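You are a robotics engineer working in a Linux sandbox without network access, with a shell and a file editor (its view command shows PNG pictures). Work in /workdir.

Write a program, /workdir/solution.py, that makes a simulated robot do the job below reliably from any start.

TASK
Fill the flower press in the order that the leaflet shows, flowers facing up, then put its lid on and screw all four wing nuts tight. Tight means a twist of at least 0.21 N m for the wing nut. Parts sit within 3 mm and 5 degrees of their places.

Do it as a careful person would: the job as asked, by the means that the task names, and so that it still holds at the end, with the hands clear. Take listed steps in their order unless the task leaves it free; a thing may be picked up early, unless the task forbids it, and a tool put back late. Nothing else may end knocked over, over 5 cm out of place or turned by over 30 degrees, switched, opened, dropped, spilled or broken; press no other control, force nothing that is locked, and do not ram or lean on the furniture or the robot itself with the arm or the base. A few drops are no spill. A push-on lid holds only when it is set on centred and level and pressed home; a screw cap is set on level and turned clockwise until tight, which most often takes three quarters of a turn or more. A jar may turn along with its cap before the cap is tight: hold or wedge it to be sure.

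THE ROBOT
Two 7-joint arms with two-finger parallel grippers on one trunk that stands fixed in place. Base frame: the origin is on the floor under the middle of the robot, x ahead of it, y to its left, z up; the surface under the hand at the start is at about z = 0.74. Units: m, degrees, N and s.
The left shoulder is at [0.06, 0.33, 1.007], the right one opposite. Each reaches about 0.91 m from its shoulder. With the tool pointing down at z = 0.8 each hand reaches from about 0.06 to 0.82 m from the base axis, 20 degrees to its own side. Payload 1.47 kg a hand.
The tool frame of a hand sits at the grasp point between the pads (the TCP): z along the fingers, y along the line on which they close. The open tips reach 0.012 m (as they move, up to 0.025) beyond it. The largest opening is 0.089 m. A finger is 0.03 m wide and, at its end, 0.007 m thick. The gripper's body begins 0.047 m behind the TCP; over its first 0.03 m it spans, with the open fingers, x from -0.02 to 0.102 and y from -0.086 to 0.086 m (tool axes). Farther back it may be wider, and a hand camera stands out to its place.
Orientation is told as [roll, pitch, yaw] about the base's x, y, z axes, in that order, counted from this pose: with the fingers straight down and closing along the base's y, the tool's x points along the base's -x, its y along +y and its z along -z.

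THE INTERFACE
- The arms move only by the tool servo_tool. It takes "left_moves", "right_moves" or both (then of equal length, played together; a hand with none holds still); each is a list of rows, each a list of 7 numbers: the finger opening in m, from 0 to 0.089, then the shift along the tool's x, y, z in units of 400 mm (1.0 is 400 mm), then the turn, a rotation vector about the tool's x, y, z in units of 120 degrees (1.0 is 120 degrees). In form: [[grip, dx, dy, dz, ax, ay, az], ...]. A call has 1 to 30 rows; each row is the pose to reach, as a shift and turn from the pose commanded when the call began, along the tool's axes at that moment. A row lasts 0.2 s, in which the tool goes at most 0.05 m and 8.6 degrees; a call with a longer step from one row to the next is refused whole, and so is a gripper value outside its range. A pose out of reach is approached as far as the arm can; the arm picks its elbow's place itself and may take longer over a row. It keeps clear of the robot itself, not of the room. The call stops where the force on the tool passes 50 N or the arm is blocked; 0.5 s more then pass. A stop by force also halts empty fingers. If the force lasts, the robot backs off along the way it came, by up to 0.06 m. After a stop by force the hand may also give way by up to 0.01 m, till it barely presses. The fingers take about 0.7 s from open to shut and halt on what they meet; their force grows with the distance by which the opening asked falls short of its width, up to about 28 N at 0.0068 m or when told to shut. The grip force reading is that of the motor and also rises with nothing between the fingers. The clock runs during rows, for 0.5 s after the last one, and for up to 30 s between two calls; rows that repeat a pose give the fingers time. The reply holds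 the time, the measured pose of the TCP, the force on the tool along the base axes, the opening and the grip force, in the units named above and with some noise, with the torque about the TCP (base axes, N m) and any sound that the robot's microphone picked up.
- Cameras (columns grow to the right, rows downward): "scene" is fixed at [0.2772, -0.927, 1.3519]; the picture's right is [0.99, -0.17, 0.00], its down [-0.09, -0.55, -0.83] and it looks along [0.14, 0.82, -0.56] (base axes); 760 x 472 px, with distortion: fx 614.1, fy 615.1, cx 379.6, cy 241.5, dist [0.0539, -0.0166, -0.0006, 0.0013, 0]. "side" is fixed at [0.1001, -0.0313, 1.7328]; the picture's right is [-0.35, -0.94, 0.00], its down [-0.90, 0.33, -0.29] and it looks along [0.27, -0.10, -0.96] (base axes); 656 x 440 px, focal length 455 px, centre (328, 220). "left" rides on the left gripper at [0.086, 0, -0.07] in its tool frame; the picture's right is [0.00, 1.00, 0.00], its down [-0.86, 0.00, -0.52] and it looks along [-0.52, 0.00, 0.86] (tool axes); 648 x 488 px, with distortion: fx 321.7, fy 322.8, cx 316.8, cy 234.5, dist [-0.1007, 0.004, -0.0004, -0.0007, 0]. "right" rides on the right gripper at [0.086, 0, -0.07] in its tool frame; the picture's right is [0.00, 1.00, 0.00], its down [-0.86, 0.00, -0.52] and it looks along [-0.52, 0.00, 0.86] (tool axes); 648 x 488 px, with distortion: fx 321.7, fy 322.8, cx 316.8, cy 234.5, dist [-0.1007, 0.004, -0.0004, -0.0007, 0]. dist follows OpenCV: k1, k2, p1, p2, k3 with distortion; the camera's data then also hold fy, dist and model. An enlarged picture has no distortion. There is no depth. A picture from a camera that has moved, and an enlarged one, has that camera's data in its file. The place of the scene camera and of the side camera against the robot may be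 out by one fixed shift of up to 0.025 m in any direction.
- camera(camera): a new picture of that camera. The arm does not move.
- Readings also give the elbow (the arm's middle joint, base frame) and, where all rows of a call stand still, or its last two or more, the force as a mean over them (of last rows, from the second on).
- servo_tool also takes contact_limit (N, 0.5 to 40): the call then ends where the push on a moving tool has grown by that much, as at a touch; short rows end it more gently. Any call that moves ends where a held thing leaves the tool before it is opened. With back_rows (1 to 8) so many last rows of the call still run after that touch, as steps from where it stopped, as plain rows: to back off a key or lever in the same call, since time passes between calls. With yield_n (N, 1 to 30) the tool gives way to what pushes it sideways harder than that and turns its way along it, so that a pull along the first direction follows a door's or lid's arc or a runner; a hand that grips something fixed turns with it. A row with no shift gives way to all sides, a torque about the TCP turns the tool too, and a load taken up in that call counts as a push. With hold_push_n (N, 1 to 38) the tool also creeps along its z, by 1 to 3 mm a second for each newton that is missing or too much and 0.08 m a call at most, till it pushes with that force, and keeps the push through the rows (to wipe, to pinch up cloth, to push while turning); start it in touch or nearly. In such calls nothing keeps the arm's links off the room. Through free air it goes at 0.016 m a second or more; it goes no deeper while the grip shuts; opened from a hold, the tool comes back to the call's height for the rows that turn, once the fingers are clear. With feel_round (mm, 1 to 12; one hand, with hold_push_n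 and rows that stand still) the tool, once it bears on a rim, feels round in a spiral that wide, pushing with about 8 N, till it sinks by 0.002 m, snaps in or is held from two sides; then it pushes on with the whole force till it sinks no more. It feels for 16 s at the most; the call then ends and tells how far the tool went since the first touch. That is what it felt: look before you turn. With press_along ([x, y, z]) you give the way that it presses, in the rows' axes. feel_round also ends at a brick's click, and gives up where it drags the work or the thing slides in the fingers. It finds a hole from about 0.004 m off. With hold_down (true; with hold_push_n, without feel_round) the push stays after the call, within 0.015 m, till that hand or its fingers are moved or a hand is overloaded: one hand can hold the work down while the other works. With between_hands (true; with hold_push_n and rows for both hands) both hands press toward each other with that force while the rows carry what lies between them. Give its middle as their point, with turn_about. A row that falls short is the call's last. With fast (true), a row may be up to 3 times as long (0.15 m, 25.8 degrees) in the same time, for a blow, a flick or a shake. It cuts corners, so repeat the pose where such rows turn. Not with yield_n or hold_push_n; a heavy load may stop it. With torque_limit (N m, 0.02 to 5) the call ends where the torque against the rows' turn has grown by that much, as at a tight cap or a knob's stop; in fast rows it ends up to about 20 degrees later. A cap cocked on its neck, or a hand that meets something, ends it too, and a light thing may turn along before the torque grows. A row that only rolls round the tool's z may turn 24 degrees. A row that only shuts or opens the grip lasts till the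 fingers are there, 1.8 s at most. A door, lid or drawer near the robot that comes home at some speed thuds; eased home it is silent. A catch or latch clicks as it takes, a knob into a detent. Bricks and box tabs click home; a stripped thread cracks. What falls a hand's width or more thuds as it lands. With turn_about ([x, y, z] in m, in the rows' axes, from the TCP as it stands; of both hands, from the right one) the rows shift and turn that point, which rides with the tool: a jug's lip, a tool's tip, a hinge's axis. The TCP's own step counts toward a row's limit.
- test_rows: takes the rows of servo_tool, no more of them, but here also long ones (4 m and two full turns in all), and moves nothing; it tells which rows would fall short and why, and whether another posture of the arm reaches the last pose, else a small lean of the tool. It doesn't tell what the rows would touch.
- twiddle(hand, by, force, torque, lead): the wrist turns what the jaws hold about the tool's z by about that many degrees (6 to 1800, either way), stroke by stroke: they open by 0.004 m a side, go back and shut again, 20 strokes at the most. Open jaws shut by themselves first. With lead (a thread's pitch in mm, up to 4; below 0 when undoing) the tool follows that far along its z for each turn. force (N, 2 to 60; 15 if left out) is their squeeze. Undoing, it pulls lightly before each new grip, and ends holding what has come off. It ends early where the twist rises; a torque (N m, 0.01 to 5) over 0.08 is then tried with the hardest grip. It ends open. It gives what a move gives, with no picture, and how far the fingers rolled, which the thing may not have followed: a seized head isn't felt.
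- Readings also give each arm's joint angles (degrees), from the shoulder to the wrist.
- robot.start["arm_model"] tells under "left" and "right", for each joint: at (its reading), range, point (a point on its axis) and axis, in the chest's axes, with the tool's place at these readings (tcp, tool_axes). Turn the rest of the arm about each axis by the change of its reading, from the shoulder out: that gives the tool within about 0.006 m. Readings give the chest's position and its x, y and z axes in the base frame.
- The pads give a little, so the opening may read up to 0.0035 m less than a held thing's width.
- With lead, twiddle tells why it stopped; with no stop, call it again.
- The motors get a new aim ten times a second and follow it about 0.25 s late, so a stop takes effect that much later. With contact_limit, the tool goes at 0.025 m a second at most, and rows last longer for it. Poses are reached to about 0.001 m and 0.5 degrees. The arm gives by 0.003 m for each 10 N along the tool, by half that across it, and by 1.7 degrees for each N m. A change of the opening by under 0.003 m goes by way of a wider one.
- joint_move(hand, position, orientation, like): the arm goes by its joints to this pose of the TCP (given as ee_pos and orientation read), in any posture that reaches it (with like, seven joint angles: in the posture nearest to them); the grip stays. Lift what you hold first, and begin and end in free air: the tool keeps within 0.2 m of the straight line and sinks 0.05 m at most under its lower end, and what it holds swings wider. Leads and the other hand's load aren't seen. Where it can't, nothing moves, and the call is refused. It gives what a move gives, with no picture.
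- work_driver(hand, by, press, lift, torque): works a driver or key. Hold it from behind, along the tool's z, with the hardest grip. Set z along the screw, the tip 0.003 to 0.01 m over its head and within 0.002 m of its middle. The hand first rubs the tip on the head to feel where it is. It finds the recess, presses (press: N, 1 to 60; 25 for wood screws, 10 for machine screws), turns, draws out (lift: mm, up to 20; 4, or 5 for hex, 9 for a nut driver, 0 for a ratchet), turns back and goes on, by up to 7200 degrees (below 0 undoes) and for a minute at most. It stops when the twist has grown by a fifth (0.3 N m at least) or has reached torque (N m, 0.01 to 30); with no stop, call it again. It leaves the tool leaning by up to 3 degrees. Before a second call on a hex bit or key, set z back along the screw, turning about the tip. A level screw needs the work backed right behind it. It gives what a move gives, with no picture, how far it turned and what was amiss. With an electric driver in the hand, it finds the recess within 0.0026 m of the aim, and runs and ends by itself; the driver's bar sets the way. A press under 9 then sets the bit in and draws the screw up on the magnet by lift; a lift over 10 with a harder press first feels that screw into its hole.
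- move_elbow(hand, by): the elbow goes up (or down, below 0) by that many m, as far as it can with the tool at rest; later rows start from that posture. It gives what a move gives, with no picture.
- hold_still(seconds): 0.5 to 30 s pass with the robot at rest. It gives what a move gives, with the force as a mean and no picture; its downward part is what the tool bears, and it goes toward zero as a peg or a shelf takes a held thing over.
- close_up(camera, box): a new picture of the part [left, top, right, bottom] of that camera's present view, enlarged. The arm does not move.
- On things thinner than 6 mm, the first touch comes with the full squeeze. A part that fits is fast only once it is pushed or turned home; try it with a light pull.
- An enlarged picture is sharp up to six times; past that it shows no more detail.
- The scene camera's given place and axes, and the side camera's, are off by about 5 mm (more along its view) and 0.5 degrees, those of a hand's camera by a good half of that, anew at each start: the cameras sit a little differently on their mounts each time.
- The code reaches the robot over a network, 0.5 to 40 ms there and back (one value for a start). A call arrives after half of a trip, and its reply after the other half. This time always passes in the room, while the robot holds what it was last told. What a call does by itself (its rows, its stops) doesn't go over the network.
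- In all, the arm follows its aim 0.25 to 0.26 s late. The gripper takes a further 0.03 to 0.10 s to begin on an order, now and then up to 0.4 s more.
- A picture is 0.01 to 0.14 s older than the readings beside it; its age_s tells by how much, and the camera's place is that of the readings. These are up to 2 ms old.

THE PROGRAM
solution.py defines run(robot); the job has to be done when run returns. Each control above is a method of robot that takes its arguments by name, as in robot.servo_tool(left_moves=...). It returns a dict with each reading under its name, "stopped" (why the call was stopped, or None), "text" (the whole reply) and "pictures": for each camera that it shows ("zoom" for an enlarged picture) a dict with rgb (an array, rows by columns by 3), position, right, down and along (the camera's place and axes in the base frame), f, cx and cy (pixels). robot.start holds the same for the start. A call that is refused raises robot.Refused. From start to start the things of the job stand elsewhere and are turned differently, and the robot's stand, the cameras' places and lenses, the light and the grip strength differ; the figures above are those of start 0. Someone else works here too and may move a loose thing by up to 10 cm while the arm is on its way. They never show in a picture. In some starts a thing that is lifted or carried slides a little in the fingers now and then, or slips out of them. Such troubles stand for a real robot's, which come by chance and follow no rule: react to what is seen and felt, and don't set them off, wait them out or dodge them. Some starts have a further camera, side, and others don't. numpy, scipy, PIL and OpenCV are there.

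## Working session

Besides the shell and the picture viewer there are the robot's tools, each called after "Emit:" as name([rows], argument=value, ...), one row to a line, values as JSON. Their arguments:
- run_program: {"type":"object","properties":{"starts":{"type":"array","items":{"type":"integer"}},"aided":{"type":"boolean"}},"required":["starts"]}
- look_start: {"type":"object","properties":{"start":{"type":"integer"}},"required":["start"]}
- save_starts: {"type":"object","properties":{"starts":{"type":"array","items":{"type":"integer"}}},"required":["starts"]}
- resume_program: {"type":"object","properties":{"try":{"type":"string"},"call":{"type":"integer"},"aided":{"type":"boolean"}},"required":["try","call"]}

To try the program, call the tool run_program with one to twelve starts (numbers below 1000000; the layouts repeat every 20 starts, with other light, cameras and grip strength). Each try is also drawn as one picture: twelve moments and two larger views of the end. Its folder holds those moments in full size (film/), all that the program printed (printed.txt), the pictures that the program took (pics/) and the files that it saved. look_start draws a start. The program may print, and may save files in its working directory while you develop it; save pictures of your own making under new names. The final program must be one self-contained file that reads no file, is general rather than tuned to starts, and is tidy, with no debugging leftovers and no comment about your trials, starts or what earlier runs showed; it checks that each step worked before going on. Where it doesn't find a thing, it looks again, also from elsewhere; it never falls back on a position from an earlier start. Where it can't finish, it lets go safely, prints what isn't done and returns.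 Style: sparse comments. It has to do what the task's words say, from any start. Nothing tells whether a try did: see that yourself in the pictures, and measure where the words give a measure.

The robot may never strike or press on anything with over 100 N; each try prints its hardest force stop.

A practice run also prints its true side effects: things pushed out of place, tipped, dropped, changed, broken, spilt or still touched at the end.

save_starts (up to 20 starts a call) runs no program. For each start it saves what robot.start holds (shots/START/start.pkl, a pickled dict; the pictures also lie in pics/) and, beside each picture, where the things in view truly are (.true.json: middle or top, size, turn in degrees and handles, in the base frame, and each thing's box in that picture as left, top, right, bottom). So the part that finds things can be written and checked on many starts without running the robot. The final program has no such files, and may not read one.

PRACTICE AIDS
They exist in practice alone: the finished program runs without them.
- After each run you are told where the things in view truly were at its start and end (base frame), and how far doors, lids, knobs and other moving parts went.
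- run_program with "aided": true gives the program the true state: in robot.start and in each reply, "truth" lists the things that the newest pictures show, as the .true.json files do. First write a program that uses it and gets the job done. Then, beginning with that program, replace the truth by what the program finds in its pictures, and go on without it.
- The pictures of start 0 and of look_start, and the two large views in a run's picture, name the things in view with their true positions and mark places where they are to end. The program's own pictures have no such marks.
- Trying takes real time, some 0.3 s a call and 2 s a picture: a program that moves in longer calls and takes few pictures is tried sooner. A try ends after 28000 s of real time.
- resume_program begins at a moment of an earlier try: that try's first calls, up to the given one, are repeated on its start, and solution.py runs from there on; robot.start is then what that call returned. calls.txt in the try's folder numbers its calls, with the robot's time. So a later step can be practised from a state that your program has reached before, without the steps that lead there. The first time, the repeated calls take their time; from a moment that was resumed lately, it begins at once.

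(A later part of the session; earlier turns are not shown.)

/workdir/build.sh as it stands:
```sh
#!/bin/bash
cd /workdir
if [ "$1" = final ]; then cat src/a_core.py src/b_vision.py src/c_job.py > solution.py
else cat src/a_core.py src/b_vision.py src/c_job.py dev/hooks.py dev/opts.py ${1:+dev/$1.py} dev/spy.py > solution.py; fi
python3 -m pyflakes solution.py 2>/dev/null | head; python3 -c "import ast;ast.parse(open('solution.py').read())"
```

```bash
cd /workdir; sed -n 470,900p src/c_job.py
```

```text
        overlap = 2 * SHEET_HALF - s * reach
        for k in np.linspace(0, 1, 13)[1:]:
            R = start @ rot(turn, min(1, 1.5 * k) * np.linalg.norm(turn))
            edge = hinge @ (rot(X, s * (25 + (last - 25) * k)) @ vec(along, 2 * s * SHEET_HALF, 0))
            opening = self.thickness + (0.018 - self.thickness) * min(1, 2 * k)
            tip = edge + unit(R[:, 2] * (0, 1, 1)) * (overlap + (0.003 - overlap) * k)
            steps.append((Pose(tip - R @ vec(0, lower * opening / 2, TIP), R), opening))
        arm.play(steps)

    def see_top(self, arm):
        """Check that the sheet lies on top of the stack, and put it straight if need be."""
        place = Pose((self.stack + self.thickness) * Z)
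        for share in 0.85, 0.9, 1, 1:
            view = self.overhead(arm)
            sheet, agreed = locate(view, arm.base @ place, SHEET, 0.006, 10, 0.0005)
            if agreed < 0.72 or kind_of(view, sheet) != self.kind:
                raise Trouble(f"the {self.kind} does not lie face up in the press")
            off = arm.base.inverse() @ sheet
            if np.hypot(*off.p[:2]) < 0.003 * share and abs(off.yaw) < 4.5 * share:
                return
            self.drag(off, place)
        raise Trouble(f"the {self.kind} lies off its place")

    def retrieve_sheet(self, turns):
        """Pick up a sheet that has got loose; the arm and its pose in the hand, or None if none lies about."""
        def loose(top, faces):
            astray = tilt(top) > 4 or np.linalg.norm(top.p - (self.stack + self.thickness) * Z) > 0.0045
            return astray and tilt(top) < 80 and (self.kind in faces or faces == {None})

        edge = card_edge if self.kind == "card" else white_edge
        for arm, top, views in self.find_plates(self.fetcher[self.kind], SHEET, edge, loose):
            ground = Pose((*top.p[:2], arm.base.p[2] - 0.003))
            self.clutter = arm.base.inverse() @ clutter_round(views[0], top, ground)
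            face = Pose() if any(kind_of(view, top) for view in views) else OVER
            top = arm.base.inverse() @ self.upright(views[0], top)
            arm, held = self.scoop_sheet(top, [face @ turn for turn in turns])
            return arm, held @ face
        return None

    def place_sheet(self, count):
        arm = self.fetcher[self.kind]
        turns = TURNS + [OVER @ turn for turn in TURNS] if self.kind == "card" else TURNS[:1]
        standing = self.see_sheets(arm, [self.kind], count)
        if len(standing) >= (count if self.sheet_out else 1):
            taken = arm, self.pluck_sheet(arm, max(standing, key=lambda sheet: sheet.p[0]))
            self.carry_sheet(*taken)
        else:
            taken = self.retrieve_sheet(turns)
        self.see_top(self.other(self.put_in(*taken, turns)) if taken else arm)

    def add_sheet(self, kind, count):
        """Lay a sheet of this kind, of which so many are left."""
        self.kind, self.thickness = kind, CARD if kind == "card" else BLOTTER
        self.sheet_out, self.tried = False, []
        self.retry(self.place_sheet, count, tries=10)
        self.stack += self.thickness

    # The lid

    def find_lid(self):
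        def loose(top, faces):
            return np.linalg.norm(top.p) > 0.012 and "wood" in faces

        for arm, top, views in self.find_plates(self.left, RIM, brown_edge, loose):
            return arm.base.inverse() @ along_bar(views, top)
        raise Trouble("the lid was not found")

    def lid_plan(self, lid):
        """An arm, and a pose of its hand on the lid that reaches both the lid and the press."""
        for lean, arm, flip in itertools.product((0, 8, -8, 15, -15, 22, -22), self.arms, (90, -90)):
            grip = leaning(Pose((0, 0, TIP + 0.003 + 0.015 * np.sin(np.radians(abs(lean)))), down(flip)), Y, lean)
            for place in (arm.base.slid(0, 0, turn, self.stack + PLATE) for turn in (0, 180)):
                if arm.reaches((lid + 0.05 * Z) @ grip) and arm.reaches((place + 0.04 * Z) @ grip):
                    return arm, grip, place
        raise Trouble("the lid is out of reach")

    def take_lid(self):
        rough, self.lid = self.lid or self.find_lid(), None
        arm = self.use(self.lid_plan(self.base @ rough)[0])
        lid = arm.base @ rough
        if tilt(rough) < 3 and abs(rough.p[2]) < 0.004:
            level = Pose((*lid.p[:2], arm.base.p[2]), rot(Z, lid.yaw))
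            lid, agreed = locate(arm.look(level.p, level.p + 0.27 * Z, 0.11), level, RIM, 0.012, 8, 0.0015, wood_edge)
            if agreed < 0.5:
                raise Trouble("the lid is no longer where it was")
        arm, grip, place = self.lid_plan(lid)
        self.use(arm).travel((lid + 0.035 * lid.R[:, 2]) @ grip, 0.93, opening=0.045)
        arm.move(lid @ grip, step=0.005, rest=1, contact_limit=6)
        arm.grip(0)
        arm.check_grip(0.013, 0.02)
        held = pinched(arm.pose, lid, X)
        arm.move(arm.aim + 0.03 * Z, step=0.006)
        return arm, held, place

    def lower_lid(self, arm, held, place):
        for doubt, offset in (0.0025, 0), (0, 0), (0, 0.002), (0, -0.002):
            above = (place + 0.035 * Z) @ held.inverse()
            arm.travel(above, above.p[2] + 0.01, rest=2)
            seen, agreed = follow_slide(arm.picture(), arm.pose, held, HELD_LID)
            if agreed > 0.35 and np.linalg.norm(seen.p - held.p) > doubt:
                held = seen
                arm.move((place + 0.035 * Z) @ held.inverse())
            arm.settle(place.slid(0, offset, z=BOLT_HEIGHT - self.stack + 0.003) @ held.inverse())
            arm.touch(BOLT_HEIGHT - self.stack + 0.006, 5, 0.002)
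            if (arm.pose @ held).p[2] > place.p[2] + 0.003:
                arm.press(10, [(arm.aim, 0)] * 15)
            arm.check_grip(0.013, 0.02)
            if (arm.pose @ held).p[2] < place.p[2] + 0.003:
                return
        raise Trouble("the lid does not go over the bolts")

    def lid_is_on(self):
        view, top = self.overhead(self.driver), self.driver.base.slid(0, 0, z=self.stack + PLATE)
        return locate(view, top, RIM, 0.002, 1, 0.0005, wood_edge)[1] > 0.7

    def add_lid(self):
        if not self.lid_is_on():
            arm, held, place = self.take_lid()
            self.lower_lid(arm, held, place)
            arm.grip(0.045)
            arm.move(arm.aim + 0.08 * Z)
            if not self.lid_is_on():
                raise Trouble("the lid does not lie level on the press")
        self.lid = Pose((self.stack + PLATE) * Z)

    # The nuts

    def survey(self, back):
        """Note where nuts may be, the likeliest first, and all else that stands on the board."""
        found, clutter = [], []
        for arm, y in (self.left, 0.28), (self.driver, 0), (self.right, -0.28):
            area = arm.base.slid(-0.025, y)
            view = self.use(arm).look(area.p, area @ vec(-back, 0, 0.4))
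            spots, warm = brass_spots(view, area.slid(0, 0, z=-0.003), (0.172, 0.18))
            warm = arm.base.inverse() @ warm
            clutter.append(warm[(np.abs(warm).max(1) > 0.08) & (warm[:, 0] > -0.185)])
            for score, spot in spots:
                if np.abs(self.base.inverse() @ spot).max() < 0.07:
                    spot = spot + (view.camera.p - spot) * 0.035 / (view.camera.p - spot)[2]
                found.append((score, spot))
        plain, doubtful, self.clutter = [], [], np.concatenate(clutter)
        for _, spot in sorted(found, key=lambda pair: -pair[0]):
            known, local = plain + doubtful + [self.bolt(corner) for corner in self.wings], self.base.inverse() @ spot
            if all(np.linalg.norm((spot - other)[:2]) > 0.018 for other in known):
                on_holder = (np.abs(self.holders - local) < (0.013, 0.028, 1)).all(1).any()
                (doubtful if on_holder or np.abs(local).max() < 0.082 else plain).append(spot)
        self.spots = plain or doubtful[:6]

    def see_nut(self, arm, spot):
        above = self.use(arm).look(spot, spot + 0.26 * Z, 0.04)
        roomy = unit((arm.shoulder + vec(0.42, -0.08 * arm.side, 0) - spot) * (1, 1, 0))
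        sides = [rot(Z, turn) @ roomy for turn in (0, 60, -60)]
        sides.sort(key=lambda side: np.abs(self.base.inverse() @ (spot + 0.035 * side))[:2].max() < PLATE_HALF)
        for side in sides[:2]:
            nut, match = fit_nut([above, arm.look(spot, spot + 0.22 * Z + 0.14 * side, 0.035)], spot)
            if not 0.4 < match < 0.65:
                break
        if match < 0.65:
            raise Trouble("no nut is seen where one was expected")
        if tilt(nut) < 6:
            nut = Pose(nut @ NUT_MIDDLE - NUT_MIDDLE, rot(Z, nut.yaw))
        grounds = arm.base.p[2] + vec(-PLATE - BOARD, -PLATE, self.stack + PLATE)
        gap = min(grounds - (nut @ np.concatenate(NUT))[:, 2].min(), key=abs)
        return nut + gap * (abs(gap) < 0.003) * Z

    def free_spots(self, near):
        grid = np.mgrid[-0.13:0.1:0.02, -0.36:0.37:0.02, -PLATE:0].reshape(3, -1).T
        around = np.array([(x, y, 0) for radius in (0.012, 0.025, 0.04) for x, y in circle(0, 0, radius, 24)])
        spots = [self.base @ spot for spot in grid if self.relief.under(spot + around).max() <= -PLATE]
        return sorted((spot for spot in spots if 0.36 < np.hypot(*(spot - self.driver.shoulder)[:2]) < 0.62),
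                      key=lambda spot: np.linalg.norm(spot - near))

    def driver_grips(self, nut):
        """Grips that bring a nut on: (tool pose, opening, attitude to put it down in, or None if it is ready)."""
        if tilt(nut) < 45:
            for off, flip in itertools.product((0, 10, -10), (0, 180)):
                yield nut @ Pose((0, 0, TIP + 0.0098), down(flip + off)), 0.011, None
            return
        # A lying nut is pinched across its wing tips with the corners of the fingers, and tipped up in the air.
        level = Pose(nut @ WING_TIPS, rot(Z, heading(nut.R[:, 2])))
        wings = level.R[:, 0]
        if -0.3 < wings @ unit((self.driver.shoulder - nut.p) * (1, 1, 0)) < 0.5 and (nut.p + 0.22 * wings)[0] > 0.32:
            R = rot(Y, 55) @ DOWN
            attitude = rot(level.R[:, 1], -min(86, tilt(nut) - 10)) @ nut.R
            yield level @ Pose(-R @ vec(-0.013, 0, TIP - 0.002), R), 0.038, attitude

    def moving_grips(self, arm, nut):
        """Grips that only serve to take a nut to a better place."""
        if tilt(nut) > 45:
            level = Pose(nut @ WING_TIPS, rot(Z, heading(nut.R[:, 2])))
            for lean, shift, flip in itertools.product((0, 15, 25), (0, 0.01, -0.01), (0, 180)):
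                tool = level @ Pose((shift, 0, TIP - 0.0025), down(flip))
                yield leaning(tool, level.R[:, 0] * np.sign(-shift or 1), lean), 0.038, nut.R
            for shift, flip in itertools.product((0, 0.012, -0.012), (90, -90)):
                yield Pose(nut @ HUB_MIDDLE, level.R) @ Pose((0, shift, TIP + 0.003), down(flip)), 0.015, nut.R
            return
        leans = [(arm.shoulder - nut.p, lean) for lean in (0, 4, 8, 14, 20, 26)]
        leans += [(nut.p - self.base.p, lean) for lean in (10, 20)]
        for (off, shift), (toward, lean), flip in itertools.product(
                itertools.product((0, 10, -10, 30, -30), (0, 0.012, -0.012)), leans, (0, 180)):
            tool = nut @ Pose(R=down(flip + off)) @ Pose((shift, 0, -TIP - 0.0108))
            yield leaning(tool, toward, lean), 0.011 if abs(off) < 20 else 0.023, rot(Z, nut.yaw)

    def place_for(self, arm, held, opening, attitude, near):
        """Where to put a held nut down so that the driving hand can go on with it."""
        shape = np.concatenate([*NUT, held.inverse() @ hand_points(opening)]) @ attitude.T
        for spot, turn in itertools.product(self.free_spots(near), (0, 30, -30, 60, -60, 90, -90, 135, -135, 180)):
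            place = Pose(spot - shape[:, 2].min() * Z, rot(Z, turn) @ attitude)
            settled = place if tilt(place) > 60 else Pose(spot, rot(Z, place.yaw))
            if (self.fits(arm, place @ held.inverse() + 0.001 * Z, opening)
                    and any(self.fits(self.driver, tool + 0.001 * Z, width) for tool, width, _ in self.driver_grips(settled))):
                return place
        return None

    def nut_plan(self, nut, seer):
        """An arm, its pose and opening at the nut, and where it puts the nut down (None: on a bolt)."""
        middle = nut @ NUT_MIDDLE
        self.clutter = self.clutter[np.hypot(*(self.clutter - seer.base.inverse() @ middle).T[:2]) > 0.022]
        self.map_out()
        ways = [(seer, self.driver_grips(nut))] * (seer is self.driver)
        ways += [(arm, self.moving_grips(arm, nut)) for arm in (seer, self.other(seer))]
        for arm, grips in ways:
            for tool, opening, attitude in grips:
                if self.untried(tool) and self.fits(arm, tool + 0.0005 * Z, opening):
                    if attitude is None:
                        return arm, tool, opening, None
                    place = self.place_for(arm, pinched_nut(tool, nut), opening, attitude, middle)
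                    if place:
                        return arm, tool, opening, place
        self.draw_clear(seer, nut)
        raise Trouble("a nut lies where no hand can take it")

    def draw_clear(self, arm, nut):
        """Drag a nut toward open ground, under the tips of the closed fingers."""
        def crowding(goal):
            around = [goal + (*step, 0) for radius in (0.01, 0.02, 0.03) for step in circle(0, 0, radius, 24)]
            passed = np.concatenate([body + k * (goal - middle) for k in (0.1, 0.3, 0.6, 1)])
            return sum(np.mean(self.relief.under(np.array(points)) > body[:, 2].min() + 0.002) for points in (around, passed))

        local = arm.base.inverse() @ nut
        body, middle = local @ np.concatenate(NUT), local @ NUT_MIDDLE
        goals = [middle + (*step, 0) for radius in (0.03, 0.015) for step in circle(0, 0, radius, 16)]
        goal = min((goal for goal in goals if goal[0] > min(middle[0], -0.183) - 0.001), key=crowding)
        top = local @ HUB_MIDDLE * (1, 1, 0) + (body[:, 2].max() + TIP) * Z
        for shift, turn in itertools.product((0, 0.01, -0.01), (0, 180, 90, -90, 45, -45, 135, -135)):
            first = arm.base @ Pose(top, down(local.yaw + turn)).slid(shift, 0)
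            last = first + arm.base.R @ (goal - middle)
            if self.untried(first) and all(self.fits(arm, pose + -0.001 * Z, 0) for pose in (first, last)):
                self.tried.append(first)
                self.spots.insert(0, arm.base @ goal)
                return self.rub(arm, first, last, 0)

    def pick_nut(self, arm, tool, opening, nut):
        self.tried.append(tool)
        self.use(arm).travel(tool + 0.02 * Z, 0.9, opening=opening)
        arm.move(tool + 0.003 * Z, step=0.005, contact_limit=6)
        arm.settle(tool, 0.0008, 3, step=0.003, contact_limit=8)
        if tilt(nut) > 105:
            arm.touch(0.002, 1.5)
        arm.grip(0)
        arm.check_grip(max(opening - 0.025, 0.001), opening - 0.005)
        held = pinched_nut(arm.pose, nut)
        arm.move(arm.aim + 0.005 * Z, step=0.002)
        arm.wait(0.5)
        if arm.force[2] < -2:
            raise Trouble("a nut does not come away")
        self.tried = []
        arm.move(arm.aim + 0.018 * Z, step=0.009)
        return held

    def put_nut(self, arm, held, place, opening):
        arm.travel(place @ held.inverse() + 0.008 * Z, 0.85)
        arm.touch(0.012, 2)
        arm.grip(opening)
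        arm.move(arm.aim + 0.03 * Z, step=0.008)
        self.spots.insert(0, place @ NUT_MIDDLE)

    def take_nut(self):
        """Bring a nut upright into the driving hand, by way of a free spot if need be; its pose in the hand and before."""
        if not self.spots:
            self.survey(next(self.survey_offsets))
        for _ in range(8):
            if not self.spots:
                break
            spot = self.spots.pop(0)
            seer = self.driver if self.driver.reaches(Pose(spot + 0.08 * Z, down(180))) else self.nearest(spot)
            nut = self.see_nut(seer, spot)
            arm, tool, opening, place = self.nut_plan(nut, seer)
            held = self.pick_nut(arm, tool, opening, nut)
            if place is None:
                return held, nut
            self.put_nut(arm, held, place, opening)
        raise Trouble("no further nut could be taken")

    def bolt(self, corner):
        return self.driver.base @ vec(*np.multiply(corner, BOLT_AT), BOLT_HEIGHT)

    def see_bolts(self):
        """Note from above which bolts bear a nut, and how its wings stand."""
        view = self.overhead(self.driver)
        seen = {corner: nut_on_bolt(view, self.driver.base, corner) for corner in CORNERS}
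        self.wings = {corner: yaw for corner, yaw in seen.items() if yaw is not None}

    def start_nut(self, held, bolt):
        """Set the held nut on a bolt and turn it; whether the thread has taken it."""
        arm = self.driver
        R = down(heading(bolt - arm.shoulder) + 180 * arm.side + 135)
        above = Pose(bolt + 0.005 * Z - R @ held.p, R)
        arm.travel(above + 0.008 * Z, 0.85)
        arm.settle(above, 0.0006, step=0.004, contact_limit=6)
        if arm.touch(0.013):
            arm.press(4)
            first = arm.pose.p[2]
            arm.press(4, rolling(arm.aim, 260, 0, 14), torque_limit=0.15)
            if first - arm.pose.p[2] > 0.0004:
                return True
        # A nut that has caught the thread makes a light pull feel the weight of the press.
        low = arm.aim
        arm.move(low + 0.004 * Z, step=0.001)
        arm.wait(1.5)
        caught = arm.force[2] < -1.3
        if caught:
            arm.move(low, step=0.001)
        return caught

    def seat_nut(self, corner):
        self.see_bolts()
        if corner not in self.wings:
            held, origin = self.take_nut()
            self.turned[corner] = 0.0
            if self.start_nut(held, self.bolt(corner)):
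                self.leave()
            else:
                self.put_nut(self.driver, held, origin, 0.011)
            self.see_bolts()
        if corner not in self.wings:
            raise Trouble("a nut does not take the thread")

    def nut_grip(self, corner):
        height = TIP + 0.009 - PITCH * self.turned[corner] / 360
        return Pose(self.bolt(corner) + height * Z, down(self.wings[corner]))

    def visit(self, corner):
        """Bring the open fingers down beside the wings of a nut on its bolt."""
        arm = self.use(self.driver)
        if corner not in self.wings:
            self.see_bolts()
        if corner not in self.wings:
            raise Trouble("a nut is no longer seen on its bolt")
        grip = min((self.nut_grip(corner).slid(0, 0, turn) for turn in (0, 180)),
                   key=lambda grip: abs(arm.twist(grip) - arm.twist(arm.aim, arm.last_joint)) + 360 * (not arm.reaches(grip)))
        arm.travel(grip + 0.008 * Z, grip.p[2] + 0.035, opening=0.03)
        arm.move(grip, step=0.004, contact_limit=6)

    def leave(self):
        self.driver.grip(0.03)
        self.driver.move(self.driver.aim + 0.035 * Z)

    def stroke(self, corner, degrees, opening, torque, rate):
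        """Turn a nut by this much at most, with a new grip if the wrist needs one."""
        arm = self.driver
        grip, wound = Pose(self.nut_grip(corner).p, arm.aim.R), -arm.side * arm.last_joint
        steps = [(grip, arm.opening)]
        if wound > 0 and wound + degrees > 110:
            steps = [(arm.aim, 0.048), (grip, 0.048)] + rolling(grip, -180, 0.048, 22.5)
            grip, wound = steps[-1][0], wound - 180
        steps += [(grip, opening)] * (steps[-1][1] != opening) + rolling(grip, min(degrees, 115 - wound), opening, rate)
        arm.play(steps + steps[-1:], torque_limit=torque)
        self.turned[corner] += (grip.yaw - arm.pose.yaw + 20) % 360 - 20
        self.wings[corner] = arm.pose.yaw
        arm.check_grip(0.001, 0.012)

    def run_down(self, corner, total):
        """Spin a nut down until it has turned this far in all, or bears; a loose grip does not drag the press."""
        self.visit(corner)
        stops = 0
        while self.turned[corner] < total - 10 and stops < 2:
            self.stroke(corner, min(total - self.turned[corner], 180), SLOT, 0.15, RATE)
            stops = stops + 1 if self.driver.stopped else 0
        self.leave()

    def add_nut(self, corner):
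        self.retry(self.seat_nut, corner, tries=10)
        self.retry(self.run_down, corner, 1440)

    def firm_up(self, corner):
        """Turn a nut on in small steps until it resists twice running; whether it did so at once."""
        self.visit(corner)
        twists = []
        while len(twists) < 6 and not (len(twists) > 1 and min(twists[-2:]) > TORQUE):
            self.stroke(corner, 5 if self.twists[corner] > 0.18 else 12, 0, 0.7, 8)
            self.twists[corner] = 1.0 if self.driver.stopped else self.driver.moment[2]
            twists.append(self.twists[corner])
        self.leave()
        return min(twists) > TORQUE

    def tighten(self):
        """Tighten crosswise, a little at a time so that the lid stays level, until a round finds all nuts tight."""
        self.see_bolts()
        for total, corner in itertools.product((1640, 1750), CORNERS):
            self.retry(self.run_down, corner, total)
        for _ in range(15):
            if all([self.retry(self.firm_up, corner) for corner in CORNERS]):
                return
        raise Trouble("the nuts do not get tight")

    def do(self):
        self.retry(self.find_press)
        for arm in self.driver, self.other(self.driver):
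            self.retry(self.gauge, arm)
        order = self.retry(self.read_order)
        self.retry(self.take_stock, order)
        for k, kind in enumerate(order):
            self.add_sheet(kind, order[k:].count(kind))
        self.retry(self.add_lid, tries=6)
        for corner in CORNERS:
            self.retry(self.add_nut, corner, tries=2)
        self.tighten()


def run(robot):
    job = Job(robot)
    try:
        job.do()
    except (Trouble, robot.Refused) as trouble:
        print("Not done:", trouble)
        job.let_go()
    with contextlib.suppress(Trouble, robot.Refused):
        for arm in job.arms:
            arm.park()
```

```bash
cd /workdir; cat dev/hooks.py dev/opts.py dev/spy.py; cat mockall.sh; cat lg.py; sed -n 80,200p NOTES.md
```

```text
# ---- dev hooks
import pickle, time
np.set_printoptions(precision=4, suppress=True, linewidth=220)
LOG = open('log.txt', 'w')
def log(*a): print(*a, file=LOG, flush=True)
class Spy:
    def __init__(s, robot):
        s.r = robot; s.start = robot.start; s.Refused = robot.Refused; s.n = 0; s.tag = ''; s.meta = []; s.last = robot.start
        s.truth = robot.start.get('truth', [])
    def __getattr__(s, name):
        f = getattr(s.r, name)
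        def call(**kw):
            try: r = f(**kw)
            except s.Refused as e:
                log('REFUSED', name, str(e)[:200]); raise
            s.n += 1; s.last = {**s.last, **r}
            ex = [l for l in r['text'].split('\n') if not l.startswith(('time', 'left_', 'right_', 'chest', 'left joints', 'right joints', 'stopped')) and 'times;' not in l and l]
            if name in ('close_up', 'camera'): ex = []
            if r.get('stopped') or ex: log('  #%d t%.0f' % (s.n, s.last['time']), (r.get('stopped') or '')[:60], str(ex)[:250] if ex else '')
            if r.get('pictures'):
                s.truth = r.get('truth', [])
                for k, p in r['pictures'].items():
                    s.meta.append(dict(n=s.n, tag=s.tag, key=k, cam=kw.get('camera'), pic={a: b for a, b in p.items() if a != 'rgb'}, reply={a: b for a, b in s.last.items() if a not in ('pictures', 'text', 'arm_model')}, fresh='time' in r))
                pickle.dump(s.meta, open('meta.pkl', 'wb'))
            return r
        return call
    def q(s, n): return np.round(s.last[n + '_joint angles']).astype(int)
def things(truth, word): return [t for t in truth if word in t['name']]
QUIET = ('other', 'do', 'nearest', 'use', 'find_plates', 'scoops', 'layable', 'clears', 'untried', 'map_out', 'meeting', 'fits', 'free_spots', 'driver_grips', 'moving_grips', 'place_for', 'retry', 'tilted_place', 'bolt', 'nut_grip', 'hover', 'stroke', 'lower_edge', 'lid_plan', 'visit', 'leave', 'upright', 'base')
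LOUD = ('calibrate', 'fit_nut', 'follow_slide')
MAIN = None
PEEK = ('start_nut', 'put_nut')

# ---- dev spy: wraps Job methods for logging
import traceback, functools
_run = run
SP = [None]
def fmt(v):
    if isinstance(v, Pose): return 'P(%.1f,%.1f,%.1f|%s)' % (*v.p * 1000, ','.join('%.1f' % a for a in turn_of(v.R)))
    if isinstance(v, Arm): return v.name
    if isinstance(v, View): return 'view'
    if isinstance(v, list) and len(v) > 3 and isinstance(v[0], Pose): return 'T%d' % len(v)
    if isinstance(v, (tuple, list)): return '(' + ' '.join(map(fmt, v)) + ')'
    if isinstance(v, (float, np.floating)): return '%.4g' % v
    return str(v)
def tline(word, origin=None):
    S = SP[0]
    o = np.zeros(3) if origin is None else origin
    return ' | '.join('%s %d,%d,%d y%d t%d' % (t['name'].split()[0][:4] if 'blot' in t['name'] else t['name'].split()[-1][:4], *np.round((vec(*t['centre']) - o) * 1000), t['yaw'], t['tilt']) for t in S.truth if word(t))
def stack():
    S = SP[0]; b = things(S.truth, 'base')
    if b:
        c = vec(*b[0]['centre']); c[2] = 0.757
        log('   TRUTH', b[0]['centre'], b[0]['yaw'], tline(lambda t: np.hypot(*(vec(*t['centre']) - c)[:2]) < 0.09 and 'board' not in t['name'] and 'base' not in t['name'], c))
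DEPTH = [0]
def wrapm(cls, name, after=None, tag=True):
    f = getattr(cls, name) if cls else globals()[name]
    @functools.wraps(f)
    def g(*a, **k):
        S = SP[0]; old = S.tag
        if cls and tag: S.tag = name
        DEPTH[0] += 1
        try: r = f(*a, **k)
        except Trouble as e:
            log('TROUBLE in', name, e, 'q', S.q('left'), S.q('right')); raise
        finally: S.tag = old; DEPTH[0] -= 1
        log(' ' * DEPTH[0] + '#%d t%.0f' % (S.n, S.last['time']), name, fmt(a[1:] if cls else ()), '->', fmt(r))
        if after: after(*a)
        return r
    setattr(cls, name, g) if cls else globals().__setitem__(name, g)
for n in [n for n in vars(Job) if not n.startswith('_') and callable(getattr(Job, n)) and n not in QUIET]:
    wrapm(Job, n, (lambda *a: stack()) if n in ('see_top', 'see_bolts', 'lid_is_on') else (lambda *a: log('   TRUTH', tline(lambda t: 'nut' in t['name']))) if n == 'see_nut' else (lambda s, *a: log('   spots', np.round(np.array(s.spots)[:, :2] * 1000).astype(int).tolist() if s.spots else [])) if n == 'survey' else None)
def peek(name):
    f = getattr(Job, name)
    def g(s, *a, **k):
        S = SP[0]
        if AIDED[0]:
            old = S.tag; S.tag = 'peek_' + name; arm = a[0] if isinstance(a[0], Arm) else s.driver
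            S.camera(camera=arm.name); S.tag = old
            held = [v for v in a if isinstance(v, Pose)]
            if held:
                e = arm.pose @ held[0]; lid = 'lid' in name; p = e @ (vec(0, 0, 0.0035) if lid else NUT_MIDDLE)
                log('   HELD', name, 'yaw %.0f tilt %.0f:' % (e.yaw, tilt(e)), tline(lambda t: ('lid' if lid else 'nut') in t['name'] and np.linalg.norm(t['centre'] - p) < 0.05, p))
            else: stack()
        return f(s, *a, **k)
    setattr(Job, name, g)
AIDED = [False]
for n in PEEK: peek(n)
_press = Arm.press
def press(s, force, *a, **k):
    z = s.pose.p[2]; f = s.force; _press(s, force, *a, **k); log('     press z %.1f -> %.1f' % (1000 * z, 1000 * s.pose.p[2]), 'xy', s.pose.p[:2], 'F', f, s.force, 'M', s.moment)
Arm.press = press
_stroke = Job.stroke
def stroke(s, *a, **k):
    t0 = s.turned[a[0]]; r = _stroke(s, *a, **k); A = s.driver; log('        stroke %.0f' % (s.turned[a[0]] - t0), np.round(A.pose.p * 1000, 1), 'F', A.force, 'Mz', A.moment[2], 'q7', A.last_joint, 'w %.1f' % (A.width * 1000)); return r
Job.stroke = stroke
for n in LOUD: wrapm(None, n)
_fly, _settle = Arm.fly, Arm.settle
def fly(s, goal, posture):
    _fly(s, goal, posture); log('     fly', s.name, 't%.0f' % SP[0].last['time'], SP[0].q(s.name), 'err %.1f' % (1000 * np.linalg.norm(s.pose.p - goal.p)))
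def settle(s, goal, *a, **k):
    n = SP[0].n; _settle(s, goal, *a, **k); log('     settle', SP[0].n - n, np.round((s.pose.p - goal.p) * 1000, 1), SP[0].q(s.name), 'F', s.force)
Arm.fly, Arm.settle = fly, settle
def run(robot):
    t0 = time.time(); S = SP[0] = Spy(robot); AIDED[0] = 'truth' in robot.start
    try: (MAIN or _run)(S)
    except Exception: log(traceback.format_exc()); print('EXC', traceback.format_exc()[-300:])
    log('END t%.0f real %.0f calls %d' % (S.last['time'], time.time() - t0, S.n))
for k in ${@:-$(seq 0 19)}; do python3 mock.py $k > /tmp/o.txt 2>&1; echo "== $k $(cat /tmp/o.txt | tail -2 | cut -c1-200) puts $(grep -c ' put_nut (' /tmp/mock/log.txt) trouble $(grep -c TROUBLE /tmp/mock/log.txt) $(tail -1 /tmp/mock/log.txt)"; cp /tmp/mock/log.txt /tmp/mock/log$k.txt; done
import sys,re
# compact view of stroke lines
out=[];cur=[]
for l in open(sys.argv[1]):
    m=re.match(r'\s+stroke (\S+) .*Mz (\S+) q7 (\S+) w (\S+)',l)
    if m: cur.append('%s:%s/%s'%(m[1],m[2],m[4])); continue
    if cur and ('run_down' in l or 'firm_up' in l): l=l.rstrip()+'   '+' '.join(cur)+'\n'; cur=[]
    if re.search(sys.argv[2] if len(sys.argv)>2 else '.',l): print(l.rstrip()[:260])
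```

```bash
cd /workdir; cp -r src src_old9; ./build.sh && time bash mockall.sh 0 3 6 7 9 14
```

```text
== 0  puts 0 trouble 0 END t846 real 4 calls 446
== 3  puts 2 trouble 0 END t877 real 4 calls 478
== 6  puts 0 trouble 0 END t848 real 4 calls 447
== 7  puts 2 trouble 0 END t891 real 4 calls 476
== 9  puts 2 trouble 0 END t901 real 4 calls 477
== 14  puts 2 trouble 0 END t872 real 4 calls 473
real	0m26.836s
user	0m26.859s
sys	0m1.079s
```

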